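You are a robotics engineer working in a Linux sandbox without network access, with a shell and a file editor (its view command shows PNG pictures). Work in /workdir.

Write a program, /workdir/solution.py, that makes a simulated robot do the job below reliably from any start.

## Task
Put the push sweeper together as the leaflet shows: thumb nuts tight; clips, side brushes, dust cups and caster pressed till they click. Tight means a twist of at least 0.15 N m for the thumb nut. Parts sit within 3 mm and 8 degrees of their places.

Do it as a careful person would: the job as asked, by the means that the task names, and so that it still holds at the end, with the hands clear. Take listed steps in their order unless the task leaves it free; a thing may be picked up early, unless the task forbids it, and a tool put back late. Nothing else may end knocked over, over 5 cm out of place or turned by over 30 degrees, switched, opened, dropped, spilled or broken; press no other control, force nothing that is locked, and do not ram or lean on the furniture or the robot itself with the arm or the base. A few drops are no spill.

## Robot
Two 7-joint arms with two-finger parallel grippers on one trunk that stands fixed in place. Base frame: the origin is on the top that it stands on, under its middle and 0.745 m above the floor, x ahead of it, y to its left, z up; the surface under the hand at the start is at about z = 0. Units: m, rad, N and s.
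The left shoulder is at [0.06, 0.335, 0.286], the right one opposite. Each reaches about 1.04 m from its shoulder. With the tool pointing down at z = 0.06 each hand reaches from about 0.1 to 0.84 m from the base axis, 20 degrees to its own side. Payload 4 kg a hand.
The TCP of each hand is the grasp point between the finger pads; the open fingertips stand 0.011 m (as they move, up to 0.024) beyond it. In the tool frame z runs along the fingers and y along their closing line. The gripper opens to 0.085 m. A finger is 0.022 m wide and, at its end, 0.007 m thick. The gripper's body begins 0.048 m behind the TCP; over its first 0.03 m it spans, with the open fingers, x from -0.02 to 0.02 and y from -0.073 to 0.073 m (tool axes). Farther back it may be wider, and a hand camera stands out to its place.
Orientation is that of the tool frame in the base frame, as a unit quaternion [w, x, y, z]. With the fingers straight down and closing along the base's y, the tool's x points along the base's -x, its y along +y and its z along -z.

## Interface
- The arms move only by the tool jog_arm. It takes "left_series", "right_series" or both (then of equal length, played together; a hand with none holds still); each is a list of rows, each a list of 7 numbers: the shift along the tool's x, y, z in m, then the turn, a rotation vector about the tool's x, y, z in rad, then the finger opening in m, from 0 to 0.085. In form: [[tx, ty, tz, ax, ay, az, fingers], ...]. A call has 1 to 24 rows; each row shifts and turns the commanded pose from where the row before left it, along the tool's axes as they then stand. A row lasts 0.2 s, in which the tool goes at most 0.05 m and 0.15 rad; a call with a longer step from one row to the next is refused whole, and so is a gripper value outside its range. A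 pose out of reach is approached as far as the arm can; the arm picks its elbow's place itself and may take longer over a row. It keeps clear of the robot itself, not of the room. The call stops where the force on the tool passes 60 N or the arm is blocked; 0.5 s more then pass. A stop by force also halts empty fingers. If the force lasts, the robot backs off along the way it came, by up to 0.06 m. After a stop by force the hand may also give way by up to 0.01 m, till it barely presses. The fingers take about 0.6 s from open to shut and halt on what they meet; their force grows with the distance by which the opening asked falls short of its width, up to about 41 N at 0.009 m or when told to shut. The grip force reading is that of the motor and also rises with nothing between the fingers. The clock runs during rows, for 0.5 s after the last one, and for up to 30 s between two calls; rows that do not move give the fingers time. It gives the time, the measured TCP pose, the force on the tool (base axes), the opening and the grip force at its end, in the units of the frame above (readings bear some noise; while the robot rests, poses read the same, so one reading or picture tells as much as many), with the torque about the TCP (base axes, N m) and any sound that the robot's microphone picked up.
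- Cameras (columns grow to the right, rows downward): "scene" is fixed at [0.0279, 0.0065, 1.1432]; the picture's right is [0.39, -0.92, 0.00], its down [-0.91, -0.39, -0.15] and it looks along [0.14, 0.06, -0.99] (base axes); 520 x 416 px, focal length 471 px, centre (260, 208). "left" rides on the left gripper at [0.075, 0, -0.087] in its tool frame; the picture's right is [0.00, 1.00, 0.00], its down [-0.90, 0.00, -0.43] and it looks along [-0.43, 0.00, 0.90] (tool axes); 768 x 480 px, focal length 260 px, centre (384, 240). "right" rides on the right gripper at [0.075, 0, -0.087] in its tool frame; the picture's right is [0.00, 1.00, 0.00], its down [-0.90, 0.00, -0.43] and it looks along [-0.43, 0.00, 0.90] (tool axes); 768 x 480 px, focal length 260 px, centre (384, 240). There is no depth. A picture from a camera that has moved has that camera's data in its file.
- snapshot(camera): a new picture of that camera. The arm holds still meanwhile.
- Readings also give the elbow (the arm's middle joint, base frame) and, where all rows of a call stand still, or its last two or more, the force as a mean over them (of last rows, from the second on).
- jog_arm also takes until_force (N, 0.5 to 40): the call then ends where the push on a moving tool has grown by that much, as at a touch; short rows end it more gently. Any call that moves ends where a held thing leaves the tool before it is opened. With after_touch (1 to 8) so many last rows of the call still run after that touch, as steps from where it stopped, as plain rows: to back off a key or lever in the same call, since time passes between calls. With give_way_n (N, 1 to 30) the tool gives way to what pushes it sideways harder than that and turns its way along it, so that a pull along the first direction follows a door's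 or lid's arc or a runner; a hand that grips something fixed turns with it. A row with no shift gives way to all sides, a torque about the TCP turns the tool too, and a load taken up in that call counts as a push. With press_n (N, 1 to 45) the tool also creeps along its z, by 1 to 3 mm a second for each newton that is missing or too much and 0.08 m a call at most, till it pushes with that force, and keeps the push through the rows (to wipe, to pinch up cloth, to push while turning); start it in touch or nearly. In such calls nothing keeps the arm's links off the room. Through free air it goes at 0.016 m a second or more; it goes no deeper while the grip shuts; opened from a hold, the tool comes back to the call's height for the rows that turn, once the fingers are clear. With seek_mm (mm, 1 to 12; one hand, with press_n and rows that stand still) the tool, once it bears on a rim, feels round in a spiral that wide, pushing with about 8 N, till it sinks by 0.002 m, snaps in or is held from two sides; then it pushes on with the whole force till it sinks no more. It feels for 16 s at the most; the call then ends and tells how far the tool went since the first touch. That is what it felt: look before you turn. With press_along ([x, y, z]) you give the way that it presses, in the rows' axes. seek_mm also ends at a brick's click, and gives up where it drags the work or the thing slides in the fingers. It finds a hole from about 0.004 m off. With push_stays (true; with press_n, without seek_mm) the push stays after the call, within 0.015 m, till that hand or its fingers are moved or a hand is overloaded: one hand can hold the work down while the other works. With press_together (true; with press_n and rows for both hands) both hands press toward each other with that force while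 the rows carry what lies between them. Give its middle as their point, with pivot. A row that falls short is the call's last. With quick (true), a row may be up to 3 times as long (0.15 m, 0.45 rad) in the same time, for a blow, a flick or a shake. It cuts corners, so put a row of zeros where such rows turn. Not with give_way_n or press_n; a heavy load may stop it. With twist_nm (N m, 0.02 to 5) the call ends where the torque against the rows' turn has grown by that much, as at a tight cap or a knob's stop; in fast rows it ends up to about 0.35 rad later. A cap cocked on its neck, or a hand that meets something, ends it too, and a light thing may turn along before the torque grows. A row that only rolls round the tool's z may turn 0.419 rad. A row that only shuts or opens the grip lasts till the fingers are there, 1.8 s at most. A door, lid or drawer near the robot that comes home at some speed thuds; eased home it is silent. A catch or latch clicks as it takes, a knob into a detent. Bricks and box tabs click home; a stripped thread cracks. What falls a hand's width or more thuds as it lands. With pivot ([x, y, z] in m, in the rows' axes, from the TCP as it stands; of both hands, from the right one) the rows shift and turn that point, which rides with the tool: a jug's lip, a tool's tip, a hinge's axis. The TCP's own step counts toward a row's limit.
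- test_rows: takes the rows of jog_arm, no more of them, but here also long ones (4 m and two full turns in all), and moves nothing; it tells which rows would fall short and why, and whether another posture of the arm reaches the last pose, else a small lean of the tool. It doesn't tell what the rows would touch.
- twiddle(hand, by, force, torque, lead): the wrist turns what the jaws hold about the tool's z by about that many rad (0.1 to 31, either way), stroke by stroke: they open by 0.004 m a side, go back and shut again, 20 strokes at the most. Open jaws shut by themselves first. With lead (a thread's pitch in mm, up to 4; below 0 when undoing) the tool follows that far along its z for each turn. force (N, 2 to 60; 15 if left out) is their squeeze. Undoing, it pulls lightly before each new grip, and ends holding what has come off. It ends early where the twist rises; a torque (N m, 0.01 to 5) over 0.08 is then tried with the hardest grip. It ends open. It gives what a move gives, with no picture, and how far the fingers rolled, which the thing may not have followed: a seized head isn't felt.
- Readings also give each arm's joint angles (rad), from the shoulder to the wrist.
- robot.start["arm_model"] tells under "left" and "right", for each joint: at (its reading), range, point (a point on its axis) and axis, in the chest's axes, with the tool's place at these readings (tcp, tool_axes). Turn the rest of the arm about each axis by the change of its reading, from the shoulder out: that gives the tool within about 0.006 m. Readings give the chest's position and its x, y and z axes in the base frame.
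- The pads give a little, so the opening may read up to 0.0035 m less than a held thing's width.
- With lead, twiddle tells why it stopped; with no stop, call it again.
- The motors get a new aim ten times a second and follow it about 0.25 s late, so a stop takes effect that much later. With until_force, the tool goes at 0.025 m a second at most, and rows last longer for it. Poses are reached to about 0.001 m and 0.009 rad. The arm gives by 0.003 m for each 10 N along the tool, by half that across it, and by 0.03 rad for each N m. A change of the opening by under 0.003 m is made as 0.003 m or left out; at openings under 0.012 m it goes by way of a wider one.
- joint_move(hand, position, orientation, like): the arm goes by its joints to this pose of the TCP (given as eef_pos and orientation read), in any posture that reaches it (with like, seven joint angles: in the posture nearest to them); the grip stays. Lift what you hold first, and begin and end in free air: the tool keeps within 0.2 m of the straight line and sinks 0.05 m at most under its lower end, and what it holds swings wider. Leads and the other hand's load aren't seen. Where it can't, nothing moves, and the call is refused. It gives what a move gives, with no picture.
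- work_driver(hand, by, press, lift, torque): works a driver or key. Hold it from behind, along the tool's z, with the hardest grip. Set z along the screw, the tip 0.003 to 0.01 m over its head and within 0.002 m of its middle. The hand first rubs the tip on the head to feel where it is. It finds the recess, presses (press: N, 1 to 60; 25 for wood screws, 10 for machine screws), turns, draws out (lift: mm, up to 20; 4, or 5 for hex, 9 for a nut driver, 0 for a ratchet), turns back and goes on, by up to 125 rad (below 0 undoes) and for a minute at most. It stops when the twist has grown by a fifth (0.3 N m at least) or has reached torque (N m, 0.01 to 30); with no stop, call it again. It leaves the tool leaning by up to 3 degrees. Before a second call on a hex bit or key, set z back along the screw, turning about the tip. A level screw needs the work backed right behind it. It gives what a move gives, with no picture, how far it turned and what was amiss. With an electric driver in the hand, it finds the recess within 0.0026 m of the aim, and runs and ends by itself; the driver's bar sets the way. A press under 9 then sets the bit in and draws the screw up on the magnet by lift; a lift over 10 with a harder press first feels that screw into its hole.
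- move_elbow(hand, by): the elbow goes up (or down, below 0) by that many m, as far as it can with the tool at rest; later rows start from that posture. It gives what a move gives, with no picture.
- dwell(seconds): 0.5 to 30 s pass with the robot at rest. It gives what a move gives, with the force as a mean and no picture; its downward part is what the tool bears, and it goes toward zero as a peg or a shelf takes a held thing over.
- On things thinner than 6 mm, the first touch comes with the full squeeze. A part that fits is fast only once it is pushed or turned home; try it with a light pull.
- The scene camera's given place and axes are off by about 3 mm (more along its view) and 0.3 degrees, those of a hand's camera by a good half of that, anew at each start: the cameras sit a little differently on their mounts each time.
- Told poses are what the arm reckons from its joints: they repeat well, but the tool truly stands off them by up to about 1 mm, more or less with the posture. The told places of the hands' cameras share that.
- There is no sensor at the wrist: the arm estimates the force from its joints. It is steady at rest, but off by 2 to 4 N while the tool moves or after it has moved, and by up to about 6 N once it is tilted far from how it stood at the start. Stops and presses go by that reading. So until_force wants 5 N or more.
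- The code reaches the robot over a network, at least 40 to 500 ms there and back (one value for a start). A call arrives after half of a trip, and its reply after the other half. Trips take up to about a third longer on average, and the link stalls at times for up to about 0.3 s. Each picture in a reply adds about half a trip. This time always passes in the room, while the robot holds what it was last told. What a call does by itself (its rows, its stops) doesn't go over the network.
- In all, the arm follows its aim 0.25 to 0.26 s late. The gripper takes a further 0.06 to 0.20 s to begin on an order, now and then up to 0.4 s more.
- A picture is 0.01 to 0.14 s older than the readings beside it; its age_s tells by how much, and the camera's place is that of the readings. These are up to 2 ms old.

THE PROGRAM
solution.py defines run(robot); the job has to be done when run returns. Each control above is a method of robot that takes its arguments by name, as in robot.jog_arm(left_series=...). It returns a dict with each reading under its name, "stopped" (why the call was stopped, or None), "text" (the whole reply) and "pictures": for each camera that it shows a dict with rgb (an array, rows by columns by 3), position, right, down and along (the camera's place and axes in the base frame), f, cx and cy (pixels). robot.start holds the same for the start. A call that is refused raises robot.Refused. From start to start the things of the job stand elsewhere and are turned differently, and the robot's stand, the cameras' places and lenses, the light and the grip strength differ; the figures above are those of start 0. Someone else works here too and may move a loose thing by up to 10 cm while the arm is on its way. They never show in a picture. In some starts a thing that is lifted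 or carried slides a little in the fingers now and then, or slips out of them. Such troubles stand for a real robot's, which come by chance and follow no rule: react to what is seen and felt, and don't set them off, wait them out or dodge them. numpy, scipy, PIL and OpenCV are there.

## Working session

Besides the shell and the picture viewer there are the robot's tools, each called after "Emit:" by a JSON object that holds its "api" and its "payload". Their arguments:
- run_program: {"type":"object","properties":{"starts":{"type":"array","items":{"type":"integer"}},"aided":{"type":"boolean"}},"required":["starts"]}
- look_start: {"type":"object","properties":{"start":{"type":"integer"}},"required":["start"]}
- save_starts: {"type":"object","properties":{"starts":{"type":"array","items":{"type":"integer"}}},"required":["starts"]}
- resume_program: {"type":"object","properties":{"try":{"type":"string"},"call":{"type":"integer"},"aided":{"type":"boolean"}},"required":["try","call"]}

Start 0 reads:
time: 0.0
left_eef_pos: [0.4181, 0.1924, 0.3296]
left_orientation: [0.0, 0.0, 1.0, 0.0]
left_wrist_force: [0.0, 0.0, 0.0]
left_moment: [0.0, 0.0, 0.0]
left_width: 0.0852
left_finger_force: 0.0
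left_joint angles: [-0.051, 0.216, -0.52, 1.571, 0.108, 1.382, 2.663]
left_elbow: [0.1471, 0.3409, 0.697]
right_eef_pos: [0.4138, -0.2015, 0.3433]
right_orientation: [0.001, 0.0, 1.0, 0.0]
right_wrist_force: [0.0, 0.0, 0.0]
right_moment: [0.0, 0.0, 0.0]
right_width: 0.0852
right_finger_force: 0.0
right_joint angles: [-0.536, 0.38, -1.255, 1.543, 0.363, 1.48, 2.41]
right_elbow: [0.1852, -0.415, 0.6789]
chest position: [0.0002, 0.0001, 0.2861]
chest axes: [[1.0, 0.0, 0.0], [0.0, 1.0, 0.0], [0.0, 0.0, 1.0]]
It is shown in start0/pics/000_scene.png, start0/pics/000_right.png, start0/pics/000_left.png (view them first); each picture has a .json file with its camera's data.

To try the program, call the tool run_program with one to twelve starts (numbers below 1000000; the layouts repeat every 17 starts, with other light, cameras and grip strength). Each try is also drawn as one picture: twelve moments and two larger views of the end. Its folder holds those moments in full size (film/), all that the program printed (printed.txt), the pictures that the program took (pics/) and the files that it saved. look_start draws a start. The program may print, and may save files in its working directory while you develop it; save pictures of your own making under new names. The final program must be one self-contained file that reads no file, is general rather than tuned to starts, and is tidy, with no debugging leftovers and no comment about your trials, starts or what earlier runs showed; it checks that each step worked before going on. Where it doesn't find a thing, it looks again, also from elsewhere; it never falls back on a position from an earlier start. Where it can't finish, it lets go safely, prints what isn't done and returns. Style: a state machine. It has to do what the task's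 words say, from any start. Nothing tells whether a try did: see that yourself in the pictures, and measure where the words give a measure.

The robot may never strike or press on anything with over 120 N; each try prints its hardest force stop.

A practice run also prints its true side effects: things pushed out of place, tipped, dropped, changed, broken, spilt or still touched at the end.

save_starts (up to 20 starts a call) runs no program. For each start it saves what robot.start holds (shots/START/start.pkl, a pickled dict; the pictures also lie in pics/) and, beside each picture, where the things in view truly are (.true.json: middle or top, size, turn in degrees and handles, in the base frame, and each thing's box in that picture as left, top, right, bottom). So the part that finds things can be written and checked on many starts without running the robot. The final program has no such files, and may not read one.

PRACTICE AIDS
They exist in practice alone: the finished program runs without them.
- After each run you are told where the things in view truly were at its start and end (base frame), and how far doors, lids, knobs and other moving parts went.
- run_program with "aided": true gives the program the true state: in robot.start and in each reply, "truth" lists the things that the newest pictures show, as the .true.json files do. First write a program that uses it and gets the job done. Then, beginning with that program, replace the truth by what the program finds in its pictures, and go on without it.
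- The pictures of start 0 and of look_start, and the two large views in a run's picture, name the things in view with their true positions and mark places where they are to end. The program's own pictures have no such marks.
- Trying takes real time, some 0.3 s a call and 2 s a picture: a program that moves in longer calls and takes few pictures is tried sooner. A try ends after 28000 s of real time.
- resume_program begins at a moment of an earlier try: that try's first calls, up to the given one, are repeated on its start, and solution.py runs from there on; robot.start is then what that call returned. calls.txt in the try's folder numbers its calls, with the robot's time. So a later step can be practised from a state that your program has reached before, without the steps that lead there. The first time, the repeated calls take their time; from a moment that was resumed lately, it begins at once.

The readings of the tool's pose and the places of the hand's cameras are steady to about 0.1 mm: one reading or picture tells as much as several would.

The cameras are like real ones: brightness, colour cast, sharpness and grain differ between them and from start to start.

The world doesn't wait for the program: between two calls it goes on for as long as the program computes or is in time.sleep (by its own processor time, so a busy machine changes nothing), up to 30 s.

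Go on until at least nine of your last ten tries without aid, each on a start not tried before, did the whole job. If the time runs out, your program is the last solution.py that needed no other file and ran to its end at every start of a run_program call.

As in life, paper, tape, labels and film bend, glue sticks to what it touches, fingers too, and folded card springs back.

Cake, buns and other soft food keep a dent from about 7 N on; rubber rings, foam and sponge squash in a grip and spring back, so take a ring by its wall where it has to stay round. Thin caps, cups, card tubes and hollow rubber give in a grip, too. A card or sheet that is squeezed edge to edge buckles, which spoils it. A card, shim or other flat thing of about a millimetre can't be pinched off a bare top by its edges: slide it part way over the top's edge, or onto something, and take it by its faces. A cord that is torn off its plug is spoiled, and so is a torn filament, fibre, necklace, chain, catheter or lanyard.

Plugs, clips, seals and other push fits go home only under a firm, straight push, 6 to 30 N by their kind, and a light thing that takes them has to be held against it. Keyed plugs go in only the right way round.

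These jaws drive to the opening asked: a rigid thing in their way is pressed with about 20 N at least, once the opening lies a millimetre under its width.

```bash
cd /workdir; ls -laR . | head -100; nproc; free -g; python3 -c "import sys, numpy, scipy, cv2, PIL; print(sys.version, numpy.__version__, scipy.__version__, cv2.__version__, PIL.__version__)"
```

```text
.:
total 16
drwxr-xr-x  4 agent agent 4096 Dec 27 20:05 .
drwxr-xr-x 22 root  root  4096 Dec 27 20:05 ..
drwxr-xr-x  2 agent agent 4096 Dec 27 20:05 pics
drwxr-xr-x  3 agent agent 4096 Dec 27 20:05 start0

./pics:
total 8
drwxr-xr-x 2 agent agent 4096 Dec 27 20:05 .
drwxr-xr-x 4 agent agent 4096 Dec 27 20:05 ..

./start0:
total 12
drwxr-xr-x 3 agent agent 4096 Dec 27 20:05 .
drwxr-xr-x 4 agent agent 4096 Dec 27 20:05 ..
drwxr-xr-x 2 agent agent 4096 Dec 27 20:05 pics

./start0/pics:
total 1480
drwxr-xr-x 2 agent agent   4096 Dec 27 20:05 .
drwxr-xr-x 3 agent agent   4096 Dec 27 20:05 ..
-rw-r--r-- 1 agent agent    195 Jan  1  1970 000_left.json
-rw-r--r-- 1 agent agent 591320 Jan  1  1970 000_left.png
-rw-r--r-- 1 agent agent    194 Jan  1  1970 000_right.json
-rw-r--r-- 1 agent agent 554919 Jan  1  1970 000_right.png
-rw-r--r-- 1 agent agent    198 Jan  1  1970 000_scene.json
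-rw-r--r-- 1 agent agent 341408 Jan  1  1970 000_scene.png
2
               total        used        free      shared  buff/cache   available
Mem:               3           0           3           0           0           3
Swap:              0           0           0
3.13.15 (main, Aug  5 2026, 12:25:43) [GCC 15.3.0] 2.3.5 1.16.1 4.12.0 12.3.0
```

View /workdir/start0/pics/000_scene.png

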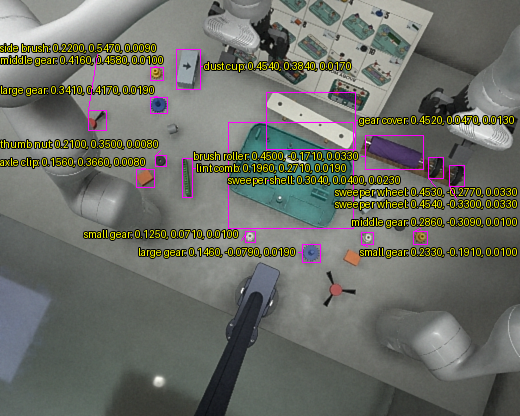

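View /workdir/start0/pics/000_right.png

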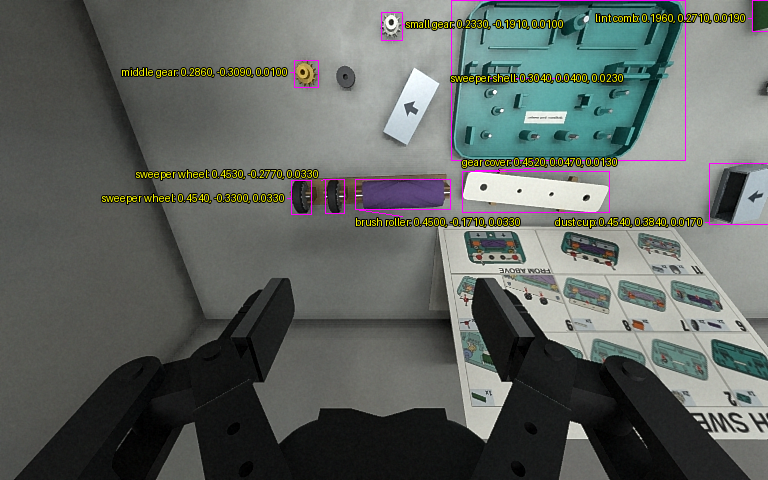

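View /workdir/start0/pics/000_left.png

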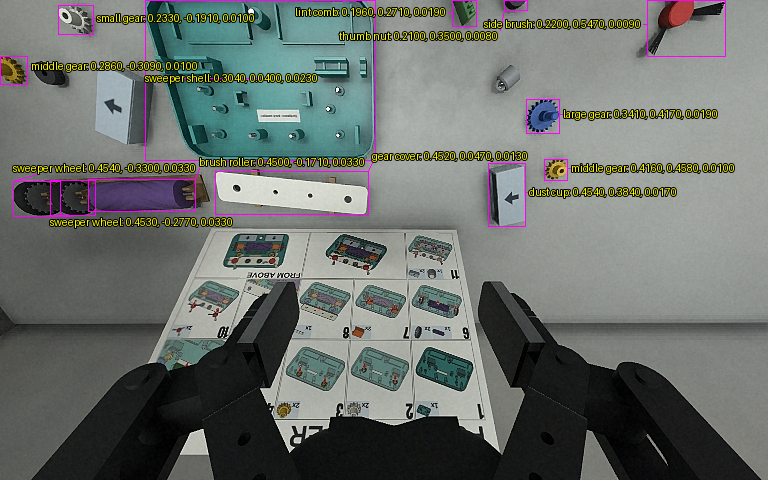

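Emit:
{"api": "save_starts", "payload": {"starts": [0,1,2,3,4,5,6,7,8,9,10,11,12,13,14,15,16]}}

```text
shots/0: start.pkl, pics/000_scene.true.json, pics/000_right.true.json, pics/000_left.true.json
shots/1: start.pkl, pics/000_scene.true.json, pics/000_right.true.json, pics/000_left.true.json
shots/2: start.pkl, pics/000_scene.true.json, pics/000_right.true.json, pics/000_left.true.json
shots/3: start.pkl, pics/000_scene.true.json, pics/000_right.true.json, pics/000_left.true.json
shots/4: start.pkl, pics/000_scene.true.json, pics/000_right.true.json, pics/000_left.true.json
shots/5: start.pkl, pics/000_scene.true.json, pics/000_right.true.json, pics/000_left.true.json
shots/6: start.pkl, pics/000_scene.true.json, pics/000_right.true.json, pics/000_left.true.json
shots/7: start.pkl, pics/000_scene.true.json, pics/000_right.true.json, pics/000_left.true.json
shots/8: start.pkl, pics/000_scene.true.json, pics/000_right.true.json, pics/000_left.true.json
shots/9: start.pkl, pics/000_scene.true.json, pics/000_right.true.json, pics/000_left.true.json
shots/10: start.pkl, pics/000_scene.true.json, pics/000_right.true.json, pics/000_left.true.json
shots/11: start.pkl, pics/000_scene.true.json, pics/000_right.true.json, pics/000_left.true.json
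shots/12: start.pkl, pics/000_scene.true.json, pics/000_right.true.json, pics/000_left.true.json
shots/13: start.pkl, pics/000_scene.true.json, pics/000_right.true.json, pics/000_left.true.json
shots/14: start.pkl, pics/000_scene.true.json, pics/000_right.true.json, pics/000_left.true.json
shots/15: start.pkl, pics/000_scene.true.json, pics/000_right.true.json, pics/000_left.true.json
shots/16: start.pkl, pics/000_scene.true.json, pics/000_right.true.json, pics/000_left.true.json
```

```bash
cd /workdir; cat start0/pics/*.json; ls -R shots | head -40; pip list 2>/dev/null
```

```text
{"position": [0.344, 0.1927, 0.4173], "right": [-0.0001, 1.0, 0.0005], "down": [0.9025, -0.0001, 0.4308], "along": [0.4308, 0.0005, -0.9025], "f": 260.0, "cx": 384.0, "cy": 240.0, "age_s": 0.047}{"position": [0.3387, -0.2017, 0.4304], "right": [0.0003, 1.0, 0.0014], "down": [0.902, -0.0009, 0.4317], "along": [0.4317, 0.0011, -0.902], "f": 260.0, "cx": 384.0, "cy": 240.0, "age_s": 0.014}{"position": [0.0279, 0.0065, 1.1432], "right": [0.3933, -0.9194, 0.0], "down": [-0.9087, -0.3887, -0.1521], "along": [0.1398, 0.0598, -0.9884], "f": 471.0, "cx": 260.0, "cy": 208.0, "age_s": 0.017}shots:
0
1
10
11
12
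13
14
15
16
2
3
4
5
6
7
8
9

shots/0:
pics
start.pkl

shots/0/pics:
000_left.json
000_left.png
000_left.true.json
000_right.json
000_right.png
000_right.true.json
000_scene.json
000_scene.png
000_scene.true.json

shots/1:
pics
start.pkl

shots/1/pics:
000_left.json
```

```bash
cd /workdir; cat shots/0/pics/000_scene.true.json; echo; cat shots/0/pics/000_right.true.json; echo; python3 -c "
import pickle
s=pickle.load(open('shots/0/start.pkl','rb'))
for k,v in s.items():
    if k=='pictures':
        for c,p in v.items(): print(c,{a:(b if a!='rgb' else (b.shape,b.dtype)) for a,b in p.items()})
    else: print(k,':',v)
"
```

```text
{"time_s": 0.0, "things": [{"name": "sweeper shell", "centre": [0.304, 0.04, 0.023], "size": [0.274, 0.19, 0.046], "yaw": -90.0, "tilt": 0, "foot_top_z": [0.0, 0.047], "box": [228, 122, 353, 228]}, {"name": "small gear", "centre": [0.125, 0.071, 0.01], "size": [0.027, 0.027, 0.02], "yaw": -119.0, "tilt": 0, "foot_top_z": [0.0, 0.02], "box": [245, 231, 255, 242]}, {"name": "middle gear", "centre": [0.416, 0.458, 0.01], "size": [0.031, 0.031, 0.02], "yaw": -157.0, "tilt": 0, "foot_top_z": [0.0, 0.02], "box": [150, 67, 163, 80]}, {"name": "large gear", "centre": [0.341, 0.417, 0.019], "size": [0.043, 0.043, 0.038], "yaw": -75.0, "tilt": 0, "foot_top_z": [0.0, 0.038], "box": [150, 97, 167, 113]}, {"name": "sweeper wheel", "centre": [0.453, -0.277, 0.033], "size": [0.029, 0.052, 0.052], "yaw": -88.0, "tilt": 15, "foot_top_z": [0.001, 0.065], "box": [428, 157, 443, 178]}, {"name": "small gear", "centre": [0.233, -0.191, 0.01], "size": [0.027, 0.027, 0.02], "yaw": -22.0, "tilt": 0, "foot_top_z": [0.0, 0.02], "box": [361, 232, 373, 244]}, {"name": "middle gear", "centre": [0.286, -0.309, 0.01], "size": [0.031, 0.031, 0.02], "yaw": 62.0, "tilt": 0, "foot_top_z":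 [0.0, 0.02], "box": [413, 231, 427, 244]}, {"name": "large gear", "centre": [0.146, -0.079, 0.019], "size": [0.043, 0.043, 0.038], "yaw": 55.0, "tilt": 0, "foot_top_z": [0.0, 0.038], "box": [302, 244, 320, 262]}, {"name": "sweeper wheel", "centre": [0.454, -0.33, 0.033], "size": [0.029, 0.052, 0.052], "yaw": -88.0, "tilt": 15, "foot_top_z": [0.001, 0.065], "box": [449, 165, 464, 186]}, {"name": "brush roller", "centre": [0.45, -0.171, 0.033], "size": [0.148, 0.043, 0.043], "yaw": -88.0, "tilt": 15, "foot_top_z": [0.007, 0.059], "box": [365, 135, 423, 169]}, {"name": "lint comb", "centre": [0.196, 0.271, 0.019], "size": [0.092, 0.01, 0.037], "yaw": -149.0, "tilt": 0, "foot_top_z": [0.0, 0.037], "box": [182, 158, 192, 197]}, {"name": "gear cover", "centre": [0.452, 0.047, 0.013], "size": [0.234, 0.046, 0.006], "yaw": -96.0, "tilt": 0, "foot_top_z": [0.01, 0.016], "box": [266, 92, 355, 149]}, {"name": "axle clip", "centre": [0.156, 0.366, 0.008], "size": [0.034, 0.027, 0.016], "yaw": 148.0, "tilt": 0, "foot_top_z": [0.0, 0.016], "box": [136, 169, 154, 187]}, {"name": "dust cup", "centre": [0.454, 0.384, 0.017], "size": [0.087, 0.04, 0.034], "yaw": -166.0, "tilt": 0, "foot_top_z": [0.0, 0.034], "box": [176, 49, 200, 89]}, {"name": "thumb nut", "centre": [0.21, 0.35, 0.008], "size": [0.025, 0.025, 0.016], "yaw": 87.0, "tilt": 0, "foot_top_z": [0.0, 0.016], "box": [155, 155, 166, 166]}, {"name": "side brush", "centre": [0.22, 0.547, 0.009], "size": [0.086, 0.074, 0.017], "yaw": 124.0, "tilt": 0, "foot_top_z": [0.0, 0.017], "box": [88, 110, 106, 130]}]}
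{"time_s": 0.0, "things": [{"name": "sweeper shell", "centre": [0.304, 0.04, 0.023], "size": [0.274, 0.19, 0.046], "yaw": -90.0, "tilt": 0, "foot_top_z": [0.0, 0.047], "box": [451, 0, 685, 160]}, {"name": "small gear", "centre": [0.125, 0.071, 0.01], "size": [0.027, 0.027, 0.02], "yaw": -119.0, "tilt": 0, "foot_top_z": [0.0, 0.02]}, {"name": "middle gear", "centre": [0.416, 0.458, 0.01], "size": [0.031, 0.031, 0.02], "yaw": -157.0, "tilt": 0, "foot_top_z": [0.0, 0.02]}, {"name": "large gear", "centre": [0.341, 0.417, 0.019], "size": [0.043, 0.043, 0.038], "yaw": -75.0, "tilt": 0, "foot_top_z": [0.0, 0.038]}, {"name": "sweeper wheel", "centre": [0.453, -0.277, 0.033], "size": [0.029, 0.052, 0.052], "yaw": -88.0, "tilt": 15, "foot_top_z": [0.001, 0.065], "box": [325, 179, 344, 213]}, {"name": "small gear", "centre": [0.233, -0.191, 0.01], "size": [0.027, 0.027, 0.02], "yaw": -22.0, "tilt": 0, "foot_top_z": [0.0, 0.02], "box": [381, 12, 402, 40]}, {"name": "middle gear", "centre": [0.286, -0.309, 0.01], "size": [0.031, 0.031, 0.02], "yaw": 62.0, "tilt": 0, "foot_top_z": [0.0, 0.02], "box": [294, 60, 318, 87]}, {"name": "large gear", "centre": [0.146, -0.079, 0.019], "size": [0.043, 0.043, 0.038], "yaw": 55.0, "tilt": 0, "foot_top_z": [0.0, 0.038]}, {"name": "sweeper wheel", "centre": [0.454, -0.33, 0.033], "size": [0.029, 0.052, 0.052], "yaw": -88.0, "tilt": 15, "foot_top_z": [0.001, 0.065], "box": [291, 180, 311, 214]}, {"name": "brush roller", "centre": [0.45, -0.171, 0.033], "size": [0.148, 0.043, 0.043], "yaw": -88.0, "tilt": 15, "foot_top_z": [0.007, 0.059], "box": [355, 179, 450, 209]}, {"name": "lint comb", "centre": [0.196, 0.271, 0.019], "size": [0.092, 0.01, 0.037], "yaw": -149.0, "tilt": 0, "foot_top_z": [0.0, 0.037], "box": [752, 0, 768, 31]}, {"name": "gear cover",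 "centre": [0.452, 0.047, 0.013], "size": [0.234, 0.046, 0.006], "yaw": -96.0, "tilt": 0, "foot_top_z": [0.01, 0.016], "box": [462, 171, 609, 212]}, {"name": "axle clip", "centre": [0.156, 0.366, 0.008], "size": [0.034, 0.027, 0.016], "yaw": 148.0, "tilt": 0, "foot_top_z": [0.0, 0.016]}, {"name": "dust cup", "centre": [0.454, 0.384, 0.017], "size": [0.087, 0.04, 0.034], "yaw": -166.0, "tilt": 0, "foot_top_z": [0.0, 0.034], "box": [709, 163, 768, 224]}, {"name": "thumb nut", "centre": [0.21, 0.35, 0.008], "size": [0.025, 0.025, 0.016], "yaw": 87.0, "tilt": 0, "foot_top_z": [0.0, 0.016]}, {"name": "side brush", "centre": [0.22, 0.547, 0.009], "size": [0.086, 0.074, 0.017], "yaw": 124.0, "tilt": 0, "foot_top_z": [0.0, 0.017]}]}
stopped : None
text : time: 0.0
left_eef_pos: [0.4181, 0.1924, 0.3296]
left_orientation: [0.0, 0.0, 1.0, 0.0]
left_wrist_force: [0.0, 0.0, 0.0]
left_moment: [0.0, 0.0, 0.0]
left_width: 0.0852
left_finger_force: 0.0
left_joint angles: [-0.051, 0.216, -0.52, 1.571, 0.108, 1.382, 2.663]
left_elbow: [0.1471, 0.3409, 0.697]
right_eef_pos: [0.4138, -0.2015, 0.3433]
right_orientation: [0.001, 0.0, 1.0, 0.0]
right_wrist_force: [0.0, 0.0, 0.0]
right_moment: [0.0, 0.0, 0.0]
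right_width: 0.0852
right_finger_force: 0.0
right_joint angles: [-0.536, 0.38, -1.255, 1.543, 0.363, 1.48, 2.41]
right_elbow: [0.1852, -0.415, 0.6789]
chest position: [0.0002, 0.0001, 0.2861]
chest axes: [[1.0, 0.0, 0.0], [0.0, 1.0, 0.0], [0.0, 0.0, 1.0]]
time : 0.0
left_eef_pos : [0.4181, 0.1924, 0.3296]
left_orientation : [0.0, 0.0, 1.0, 0.0]
left_wrist_force : [0.0, 0.0, 0.0]
left_moment : [0.0, 0.0, 0.0]
left_width : 0.0852
left_finger_force : 0.0
left_joint angles : [-0.051, 0.216, -0.52, 1.571, 0.108, 1.382, 2.663]
left_elbow : [0.1471, 0.3409, 0.697]
right_eef_pos : [0.4138, -0.2015, 0.3433]
right_orientation : [0.001, 0.0, 1.0, 0.0]
right_wrist_force : [0.0, 0.0, 0.0]
right_moment : [0.0, 0.0, 0.0]
right_width : 0.0852
right_finger_force : 0.0
right_joint angles : [-0.536, 0.38, -1.255, 1.543, 0.363, 1.48, 2.41]
right_elbow : [0.1852, -0.415, 0.6789]
chest position : [0.0002, 0.0001, 0.2861]
chest axes : [[1.0, 0.0, 0.0], [0.0, 1.0, 0.0], [0.0, 0.0, 1.0]]
scene {'position': array([0.0279, 0.0065, 1.1432]), 'right': array([ 0.3933, -0.9194,  0.    ]), 'down': array([-0.9087, -0.3887, -0.1521]), 'along': array([ 0.1398,  0.0598, -0.9884]), 'f': 471.0, 'cx': 260.0, 'cy': 208.0, 'age_s': 0.017, 'rgb': ((416, 520, 3), dtype('uint8'))}
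right {'position': array([ 0.3387, -0.2017,  0.4304]), 'right': array([3.0e-04, 1.0e+00, 1.4e-03]), 'down': array([ 9.020e-01, -9.000e-04,  4.317e-01]), 'along': array([ 0.4317,  0.0011, -0.902 ]), 'f': 260.0, 'cx': 384.0, 'cy': 240.0, 'age_s': 0.014, 'rgb': ((480, 768, 3), dtype('uint8'))}
left {'position': array([0.344 , 0.1927, 0.4173]), 'right': array([-1.e-04,  1.e+00,  5.e-04]), 'down': array([ 9.025e-01, -1.000e-04,  4.308e-01]), 'along': array([ 4.308e-01,  5.000e-04, -9.025e-01]), 'f': 260.0, 'cx': 384.0, 'cy': 240.0, 'age_s': 0.047, 'rgb': ((480, 768, 3), dtype('uint8'))}
arm_model : {'left': {'at': [-0.05149, 0.21677, -0.51958, 1.57132, 0.10908, 1.38248, 2.66337], 'range': [[-3.05433, 3.05433], [-2.19911, 2.19911], [-3.05433, 3.05433], [0.03491, 2.53073], [-3.05433, 3.05433], [-2.04204, 2.04204], [-3.05433, 3.05433]], 'point': [[0.06, 0.33, -0.1283], [0.0597, 0.3354, 0.0], [0.1046, 0.3441, 0.2055], [0.1469, 0.3407, 0.4116], [0.3259, 0.2408, 0.3733], [0.4182, 0.1927, 0.3535], [0.4181, 0.1926, 0.186]], 'axis': [[0.0, 0.0, -1.0], [-0.0515, 0.9987, 0.0], [0.2147, 0.0111, 0.9766], [0.4396, 0.8918, -0.1068], [0.872, -0.4522, -0.1872], [0.4604, 0.8877, 0.0001], [0.0, 0.0001, -1.0]], 'slides': [False, False, False, False, False, False, False], 'tcp': [0.4181, 0.1926, 0.044], 'tool_axes': [[-1.0, 0.0002, 0.0], [0.0002, 1.0, 0.0001], [0.0, 0.0001, -1.0]]}, 'right': {'at': [-0.53582, 0.38066, -1.25507, 1.54305, 0.3625, 1.47969, 2.4103], 'range': [[-3.05433, 3.05433], [-2.19911, 2.19911], [-3.05433, 3.05433], [0.03491, 2.53073], [-3.05433, 3.05433], [-2.04204, 2.04204], [-3.05433, 3.05433]], 'point': [[0.06, -0.33, -0.1283], [0.0573, -0.3346, 0.0], [0.1212, -0.38, 0.1954], [0.1846, -0.4153, 0.3929], [0.3353, -0.2722, 0.3765], [0.4138, -0.2017, 0.367], [0.4139, -0.2014, 0.1996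]], 'axis': [[0.0, 0.0, 1.0], [0.5105, 0.8599, 0.0], [-0.3194, 0.1897, -0.9284], [-0.6004, 0.7175, 0.3531], [-0.7417, -0.6647, 0.0896], [-0.6674, 0.7447, -0.0001], [-0.0011, -0.0009, 1.0]], 'slides': [False, False, False, False, False, False, False], 'tcp': [0.414, -0.2013, 0.0575], 'tool_axes': [[-1.0, 0.0006, -0.0011], [0.0006, 1.0, 0.0009], [0.0011, 0.0009, -1.0]]}}
```

```bash
cd /workdir; mkdir -p v; python3 -c "
from PIL import Image
W=Image.new('RGB',(520*3,416*3))
for i in range(9):
    W.paste(Image.open(f'shots/{i}/pics/000_scene.png'),((i%3)*520,(i//3)*416))
W.save('v/a.png')
W=Image.new('RGB',(520*3,416*3))
for i in range(8):
    W.paste(Image.open(f'shots/{i+9}/pics/000_scene.png'),((i%3)*520,(i//3)*416))
W.save('v/b.png')
"
```

```text
(no output)
```

View /workdir/v/a.png

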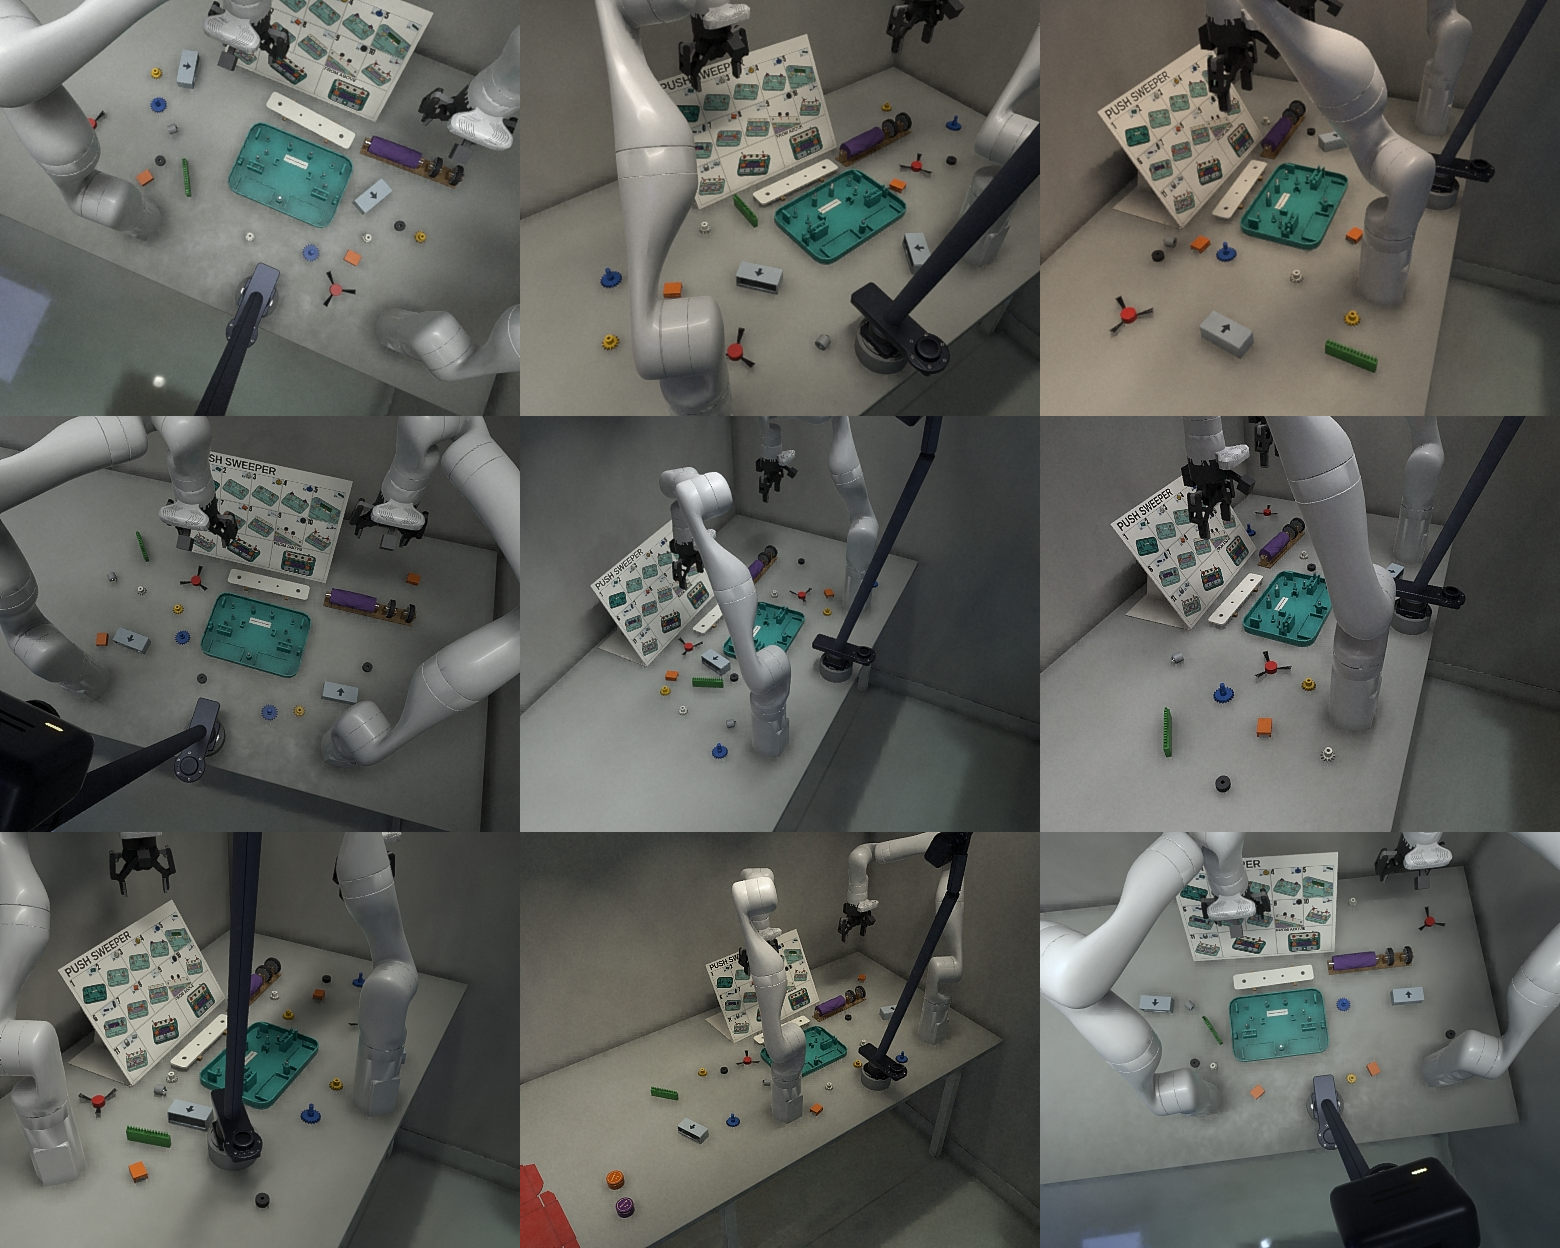

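View /workdir/v/b.png

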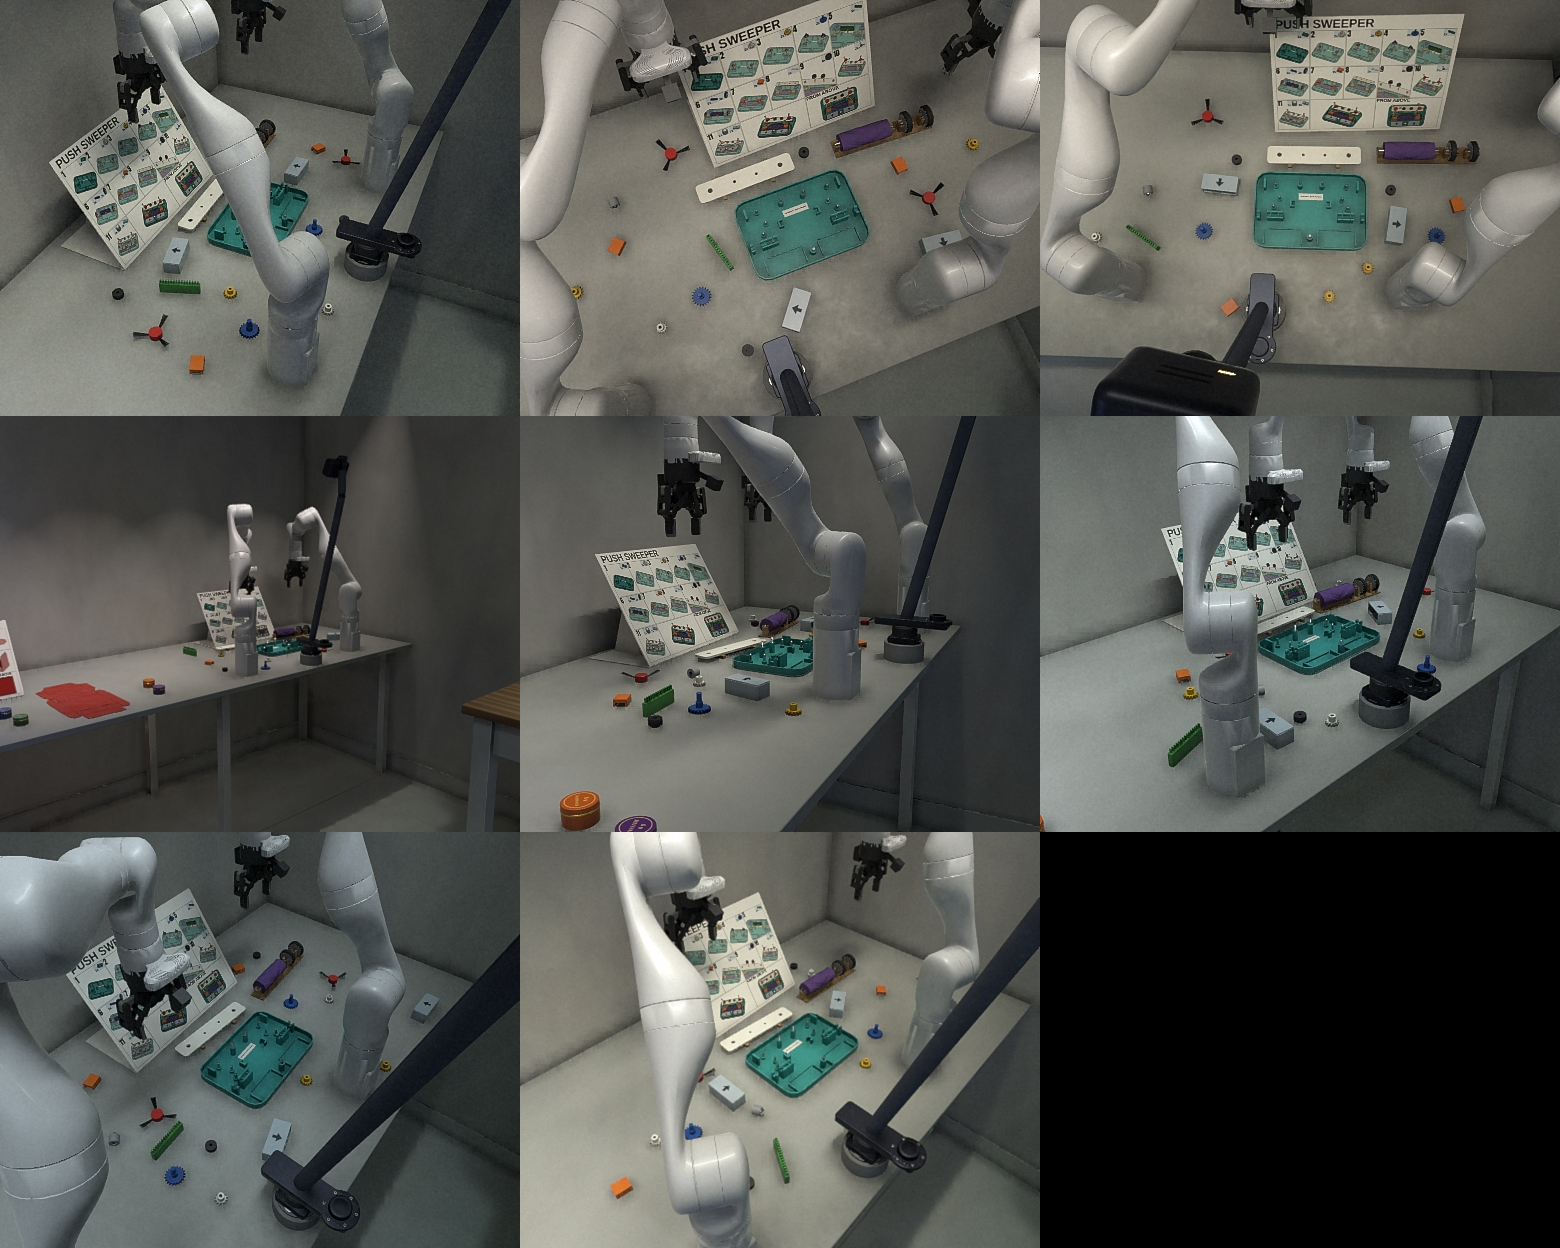

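```bash
cd /workdir; python3 -c "
import json,pickle
for i in range(17):
    th={}
    for c in ['scene','left','right']:
        for t in json.load(open(f'shots/{i}/pics/000_{c}.true.json'))['things']:
            th[(t['name'],tuple(t['centre']))]=t
    s=pickle.load(open(f'shots/{i}/start.pkl','rb'))
    print(i,len(th),s['left_eef_pos'],s['right_eef_pos'],s['chest position'], s['pictures']['left']['f'], s['pictures']['right']['f'])
    if i<5:
      for k,t in sorted(th.items()): print('   ',t['name'],t['centre'],t['size'],t['yaw'],t['tilt'],t['foot_top_z'],[k for k in t if k not in ('name','centre','size','yaw','tilt','foot_top_z','box')])
    else:
      print('   ',[(t['name'][-6:],t['centre'][:2],t['yaw']) for k,t in sorted(th.items()) if t['name'] in ('sweeper shell','gear cover','brush roller','sweeper wheel')])
"
```

```text
0 16 [0.4181, 0.1924, 0.3296] [0.4138, -0.2015, 0.3433] [0.0002, 0.0001, 0.2861] 260.0 260.0
    axle clip [0.156, 0.366, 0.008] [0.034, 0.027, 0.016] 148.0 0 [0.0, 0.016] []
    brush roller [0.45, -0.171, 0.033] [0.148, 0.043, 0.043] -88.0 15 [0.007, 0.059] []
    dust cup [0.454, 0.384, 0.017] [0.087, 0.04, 0.034] -166.0 0 [0.0, 0.034] []
    gear cover [0.452, 0.047, 0.013] [0.234, 0.046, 0.006] -96.0 0 [0.01, 0.016] []
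    large gear [0.146, -0.079, 0.019] [0.043, 0.043, 0.038] 55.0 0 [0.0, 0.038] []
    large gear [0.341, 0.417, 0.019] [0.043, 0.043, 0.038] -75.0 0 [0.0, 0.038] []
    lint comb [0.196, 0.271, 0.019] [0.092, 0.01, 0.037] -149.0 0 [0.0, 0.037] []
    middle gear [0.286, -0.309, 0.01] [0.031, 0.031, 0.02] 62.0 0 [0.0, 0.02] []
    middle gear [0.416, 0.458, 0.01] [0.031, 0.031, 0.02] -157.0 0 [0.0, 0.02] []
    side brush [0.22, 0.547, 0.009] [0.086, 0.074, 0.017] 124.0 0 [0.0, 0.017] []
    small gear [0.125, 0.071, 0.01] [0.027, 0.027, 0.02] -119.0 0 [0.0, 0.02] []
    small gear [0.233, -0.191, 0.01] [0.027, 0.027, 0.02] -22.0 0 [0.0, 0.02] []
    sweeper shell [0.304, 0.04, 0.023] [0.274, 0.19, 0.046] -90.0 0 [0.0, 0.047] []
    sweeper wheel [0.453, -0.277, 0.033] [0.029, 0.052, 0.052] -88.0 15 [0.001, 0.065] []
    sweeper wheel [0.454, -0.33, 0.033] [0.029, 0.052, 0.052] -88.0 15 [0.001, 0.065] []
    thumb nut [0.21, 0.35, 0.008] [0.025, 0.025, 0.016] 87.0 0 [0.0, 0.016] []
1 16 [0.5434, -0.0087, 0.2989] [0.374, -0.3942, 0.3317] [0.0001, -0.0002, 0.2856] 260.0 260.0
    axle clip [0.294, -0.344, 0.008] [0.034, 0.027, 0.016] -161.0 0 [0.0, 0.016] []
    axle clip [0.339, 0.248, 0.008] [0.034, 0.027, 0.016] 56.0 0 [0.0, 0.016] []
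    brush roller [0.453, -0.37, 0.033] [0.148, 0.043, 0.043] -88.0 15 [0.007, 0.059] []
    dust cup [0.112, -0.212, 0.017] [0.087, 0.04, 0.034] -34.0 0 [0.0, 0.034] []
    dust cup [0.256, 0.094, 0.017] [0.087, 0.04, 0.034] 39.0 0 [0.0, 0.034] []
    gear cover [0.451, -0.152, 0.013] [0.234, 0.046, 0.006] -91.0 0 [0.01, 0.016] []
    large gear [0.383, -0.663, 0.019] [0.043, 0.043, 0.038] 64.0 0 [0.0, 0.038] []
    large gear [0.441, 0.336, 0.019] [0.043, 0.043, 0.038] -122.0 0 [0.0, 0.038] []
    lint comb [0.436, 0.01, 0.019] [0.092, 0.01, 0.037] 178.0 0 [0.0, 0.037] []
    middle gear [0.304, 0.394, 0.01] [0.031, 0.031, 0.02] -98.0 0 [0.0, 0.02] []
    middle gear [0.562, -0.576, 0.01] [0.031, 0.031, 0.02] -153.0 0 [0.0, 0.02] []
    side brush [0.141, 0.219, 0.009] [0.086, 0.074, 0.017] 101.0 0 [0.0, 0.017] []
    small gear [0.451, 0.109, 0.01] [0.027, 0.027, 0.02] 105.0 0 [0.0, 0.02] []
    sweeper shell [0.304, -0.167, 0.023] [0.274, 0.19, 0.046] -88.0 0 [0.0, 0.047] []
    sweeper wheel [0.456, -0.529, 0.033] [0.029, 0.052, 0.052] -88.0 15 [0.001, 0.065] []
    sweeper wheel [0.456, -0.476, 0.033] [0.029, 0.052, 0.052] -88.0 15 [0.001, 0.065] []
2 16 [0.3798, 0.2591, 0.3271] [0.3719, -0.0557, 0.3007] [-0.0, 0.0001, 0.2858] 260.0 260.0
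    axle clip [0.145, 0.208, 0.008] [0.034, 0.027, 0.016] 73.0 0 [0.0, 0.016] []
    axle clip [0.449, 0.351, 0.008] [0.034, 0.027, 0.016] 79.0 0 [0.0, 0.016] []
    brush roller [0.451, -0.089, 0.033] [0.148, 0.043, 0.043] -90.0 15 [0.007, 0.059] []
    dust cup [0.288, 0.543, 0.017] [0.087, 0.04, 0.034] 169.0 0 [0.0, 0.034] []
    gear cover [0.45, 0.143, 0.013] [0.234, 0.046, 0.006] -89.0 0 [0.01, 0.016] []
    large gear [0.385, 0.355, 0.019] [0.043, 0.043, 0.038] -36.0 0 [0.0, 0.038] []
    lint comb [0.071, 0.509, 0.019] [0.092, 0.01, 0.037] -5.0 0 [0.0, 0.037] []
    middle gear [0.091, 0.426, 0.01] [0.031, 0.031, 0.02] 21.0 0 [0.0, 0.02] []
    middle gear [0.28, -0.225, 0.01] [0.031, 0.031, 0.02] -85.0 0 [0.0, 0.02] []
    side brush [0.481, 0.572, 0.009] [0.086, 0.074, 0.017] -2.0 0 [0.0, 0.017] []
    small gear [0.223, 0.365, 0.01] [0.027, 0.027, 0.02] 45.0 0 [0.0, 0.02] []
    small gear [0.526, -0.184, 0.01] [0.027, 0.027, 0.02] -30.0 0 [0.0, 0.02] []
    sweeper shell [0.304, 0.146, 0.023] [0.274, 0.19, 0.046] -90.0 0 [0.0, 0.047] []
    sweeper wheel [0.449, -0.248, 0.033] [0.029, 0.052, 0.052] -90.0 15 [0.001, 0.065] []
    sweeper wheel [0.451, -0.195, 0.033] [0.029, 0.052, 0.052] -90.0 15 [0.001, 0.065] []
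    thumb nut [0.514, 0.413, 0.008] [0.025, 0.025, 0.016] 85.0 0 [0.0, 0.016] []
3 16 [0.3686, 0.0758, 0.326] [0.46, -0.2895, 0.3315] [-0.0, 0.0001, 0.2857] 260.0 260.0
    axle clip [0.176, 0.349, 0.008] [0.034, 0.027, 0.016] -164.0 0 [0.0, 0.016] []
    axle clip [0.573, -0.45, 0.008] [0.034, 0.027, 0.016] 85.0 0 [0.0, 0.016] []
    brush roller [0.451, -0.289, 0.033] [0.148, 0.043, 0.043] -90.0 15 [0.007, 0.059] []
    dust cup [0.19, 0.265, 0.017] [0.087, 0.04, 0.034] 83.0 0 [0.0, 0.034] []
    gear cover [0.45, -0.05, 0.013] [0.234, 0.046, 0.006] -90.0 0 [0.01, 0.016] []
    large gear [0.098, -0.141, 0.019] [0.043, 0.043, 0.038] -124.0 0 [0.0, 0.038] []
    large gear [0.237, 0.14, 0.019] [0.043, 0.043, 0.038] 124.0 0 [0.0, 0.038] []
    lint comb [0.477, 0.343, 0.019] [0.092, 0.01, 0.037] 35.0 0 [0.0, 0.037] []
    middle gear [0.121, -0.214, 0.01] [0.031, 0.031, 0.02] -117.0 0 [0.0, 0.02] []
    middle gear [0.315, 0.178, 0.01] [0.031, 0.031, 0.02] 144.0 0 [0.0, 0.02] []
    side brush [0.421, 0.156, 0.009] [0.086, 0.074, 0.017] -91.0 0 [0.0, 0.017] []
    small gear [0.343, 0.298, 0.01] [0.027, 0.027, 0.02] -5.0 0 [0.0, 0.02] []
    sweeper shell [0.296, -0.054, 0.023] [0.274, 0.19, 0.046] -92.0 0 [0.0, 0.047] []
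    sweeper wheel [0.449, -0.448, 0.033] [0.029, 0.052, 0.052] -90.0 15 [0.001, 0.065] []
    sweeper wheel [0.451, -0.395, 0.033] [0.029, 0.052, 0.052] -90.0 15 [0.001, 0.065] []
    thumb nut [0.139, 0.052, 0.008] [0.025, 0.025, 0.016] 110.0 0 [0.0, 0.016] []
4 16 [0.4567, 0.0546, 0.2415] [0.4555, -0.4694, 0.2656] [0.0, 0.0001, 0.2859] 260.0 260.0
    axle clip [0.163, -0.337, 0.008] [0.034, 0.027, 0.016] 133.0 0 [0.0, 0.016] []
    axle clip [0.433, 0.245, 0.008] [0.034, 0.027, 0.016] -162.0 0 [0.0, 0.016] []
    brush roller [0.451, -0.289, 0.033] [0.148, 0.043, 0.043] -90.0 15 [0.007, 0.059] []
    dust cup [0.339, 0.144, 0.017] [0.087, 0.04, 0.034] -15.0 0 [0.0, 0.034] []
    gear cover [0.46, -0.071, 0.013] [0.234, 0.046, 0.006] -94.0 0 [0.01, 0.016] []
    large gear [0.162, 0.418, 0.019] [0.043, 0.043, 0.038] -177.0 0 [0.0, 0.038] []
    lint comb [0.316, 0.226, 0.019] [0.092, 0.01, 0.037] 23.0 0 [0.0, 0.037] []
    middle gear [0.129, -0.241, 0.01] [0.031, 0.031, 0.02] -180.0 0 [0.0, 0.02] []
    middle gear [0.416, 0.303, 0.01] [0.031, 0.031, 0.02] 125.0 0 [0.0, 0.02] []
    side brush [0.455, 0.124, 0.009] [0.086, 0.074, 0.017] 12.0 0 [0.0, 0.017] []
    small gear [0.327, 0.344, 0.01] [0.027, 0.027, 0.02] 80.0 0 [0.0, 0.02] []
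    small gear [0.334, -0.247, 0.01] [0.027, 0.027, 0.02] -58.0 0 [0.0, 0.02] []
    sweeper shell [0.268, -0.048, 0.023] [0.274, 0.19, 0.046] -87.0 0 [0.0, 0.047] []
    sweeper wheel [0.449, -0.448, 0.033] [0.029, 0.052, 0.052] -90.0 15 [0.001, 0.065] []
    sweeper wheel [0.451, -0.395, 0.033] [0.029, 0.052, 0.052] -90.0 15 [0.001, 0.065] []
    thumb nut [0.26, 0.169, 0.008] [0.025, 0.025, 0.016] -156.0 0 [0.0, 0.016] []
5 16 [0.4298, 0.1619, 0.2694] [0.4344, -0.1509, 0.3137] [0.0001, 0.0002, 0.2857] 260.0 260.0
    [('roller', [0.449, -0.178], -95.0), (' cover', [0.448, 0.078], -91.0), (' shell', [0.294, 0.05], -90.0), (' wheel', [0.435, -0.336], -95.0), (' wheel', [0.44, -0.284], -95.0)]
6 16 [0.5389, 0.0667, 0.3466] [0.415, -0.4295, 0.327] [0.0002, -0.0001, 0.2856] 260.0 260.0
    [('roller', [0.534, -0.169], -45.0), (' cover', [0.369, -0.018], -45.0), (' shell', [0.249, -0.13], -48.0), (' wheel', [0.609, -0.244], -45.0), (' wheel', [0.646, -0.282], -45.0)]
7 16 [0.4237, 0.1782, 0.2977] [0.4628, -0.2847, 0.252] [-0.0002, -0.0001, 0.2858] 260.0 260.0
    [('roller', [0.392, -0.124], -88.0), (' cover', [0.4, 0.1], -90.0), (' shell', [0.25, 0.113], -91.0), (' wheel', [0.395, -0.283], -88.0), (' wheel', [0.395, -0.231], -88.0)]
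8 16 [0.4323, 0.1549, 0.3026] [0.4908, -0.2324, 0.3077] [0.0, 0.0002, 0.2858] 260.0 260.0
    [('roller', [0.401, -0.139], -90.0), (' cover', [0.387, 0.099], -89.0), (' shell', [0.244, 0.1], -90.0), (' wheel', [0.399, -0.298], -90.0), (' wheel', [0.401, -0.245], -90.0)]
9 16 [0.5423, 0.0337, 0.3164] [0.4772, -0.4081, 0.3058] [0.0001, -0.0001, 0.2859] 260.0 260.0
    [('roller', [0.439, -0.269], -90.0), (' cover', [0.45, -0.05], -90.0), (' shell', [0.297, -0.055], -89.0), (' wheel', [0.436, -0.428], -90.0), (' wheel', [0.438, -0.375], -90.0)]
10 16 [0.5431, 0.018, 0.3349] [0.413, -0.533, 0.2925] [-0.0002, -0.0001, 0.2858] 260.0 260.0
    [('roller', [0.436, -0.363], -92.0), (' cover', [0.443, -0.068], -89.0), (' shell', [0.294, -0.15], -90.0), (' wheel', [0.428, -0.521], -92.0), (' wheel', [0.431, -0.469], -92.0)]
11 16 [0.5435, -0.016, 0.3334] [0.4187, -0.6248, 0.3014] [0.0001, 0.0001, 0.2858] 260.0 260.0
    [('roller', [0.399, -0.338], -89.0), (' cover', [0.387, -0.105], -89.0), (' shell', [0.244, -0.1], -90.0), (' wheel', [0.401, -0.497], -89.0), (' wheel', [0.401, -0.444], -89.0)]
12 16 [0.4593, 0.0256, 0.2469] [0.5474, -0.43, 0.2707] [0.0, 0.0002, 0.2856] 260.0 260.0
    [('roller', [0.461, -0.268], -94.0), (' cover', [0.457, 0.069], -95.0), (' shell', [0.289, -0.072], -90.0), (' wheel', [0.447, -0.426], -94.0), (' wheel', [0.452, -0.374], -94.0)]
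13 16 [0.4017, 0.3657, 0.327] [0.4526, -0.0811, 0.344] [-0.0001, 0.0002, 0.2857] 260.0 260.0
    [('roller', [0.431, -0.123], -84.0), (' cover', [0.42, 0.141], -103.0), (' shell', [0.258, 0.137], -90.0), (' wheel', [0.441, -0.228], -84.0), (' wheel', [0.445, -0.281], -84.0)]
14 16 [0.3744, -0.0351, 0.2731] [0.4683, -0.4622, 0.2384] [-0.0, -0.0, 0.2859] 260.0 260.0
    [('roller', [0.458, -0.358], -94.0), (' cover', [0.463, -0.148], -89.0), (' shell', [0.303, -0.136], -90.0), (' wheel', [0.446, -0.517], -94.0), (' wheel', [0.451, -0.464], -94.0)]
15 16 [0.3736, -0.0437, 0.2549] [0.4976, -0.5118, 0.2647] [-0.0001, -0.0001, 0.286] 260.0 260.0
    [('roller', [0.441, -0.504], -85.0), (' cover', [0.448, -0.252], -93.0), (' shell', [0.29, -0.252], -87.0), (' wheel', [0.451, -0.61], -85.0), (' wheel', [0.455, -0.662], -85.0)]
16 16 [0.5423, -0.0288, 0.2873] [0.4371, -0.5731, 0.2686] [0.0001, -0.0, 0.2859] 260.0 260.0
    [('roller', [0.458, -0.393], -91.0), (' cover', [0.451, -0.125], -94.0), (' shell', [0.3, -0.144], -91.0), (' wheel', [0.455, -0.551], -91.0), (' wheel', [0.457, -0.499], -91.0)]
```

Emit:
{"api": "look_start", "payload": {"start": 3}}

```text
time: 0.0
left_eef_pos: [0.3686, 0.0758, 0.326]
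left_orientation: [0.0, 0.0, 1.0, 0.0]
left_wrist_force: [0.0, 0.0, 0.0]
left_moment: [0.0, 0.0, 0.0]
left_width: 0.0853
left_finger_force: 0.0
left_joint angles: [0.468, 0.234, -0.279, 1.541, 0.065, 1.377, 2.389]
left_elbow: [0.148, 0.2922, 0.6958]
right_eef_pos: [0.46, -0.2895, 0.3315]
right_orientation: [0.0, -0.001, 1.0, 0.0]
right_wrist_force: [0.0, 0.0, 0.0]
right_moment: [0.0, 0.0, 0.0]
right_width: 0.0853
right_finger_force: 0.1
right_joint angles: [-0.745, 0.576, -1.433, 1.499, 0.569, 1.555, 2.471]
right_elbow: [0.217, -0.49, 0.6421]
chest position: [-0.0, 0.0001, 0.2857]
chest axes: [[1.0, 0.0, 0.0], [0.0, 1.0, 0.0], [0.0, 0.0, 1.0]]
pictures: runs/002_start3/pics/000_scene.png, runs/002_start3/pics/000_right.png, runs/002_start3/pics/000_left.png
```

```bash
cd /workdir; python3 -c "
from PIL import Image
im=Image.open('shots/11/pics/000_scene.png').crop((220,0,440,140)).resize((1320,840),Image.LANCZOS); im.save('v/a.png')
im=Image.open('shots/0/pics/000_left.png').rotate(180).resize((1536,960),Image.LANCZOS); im.save('v/b.png')
"
```

```text
(no output)
```

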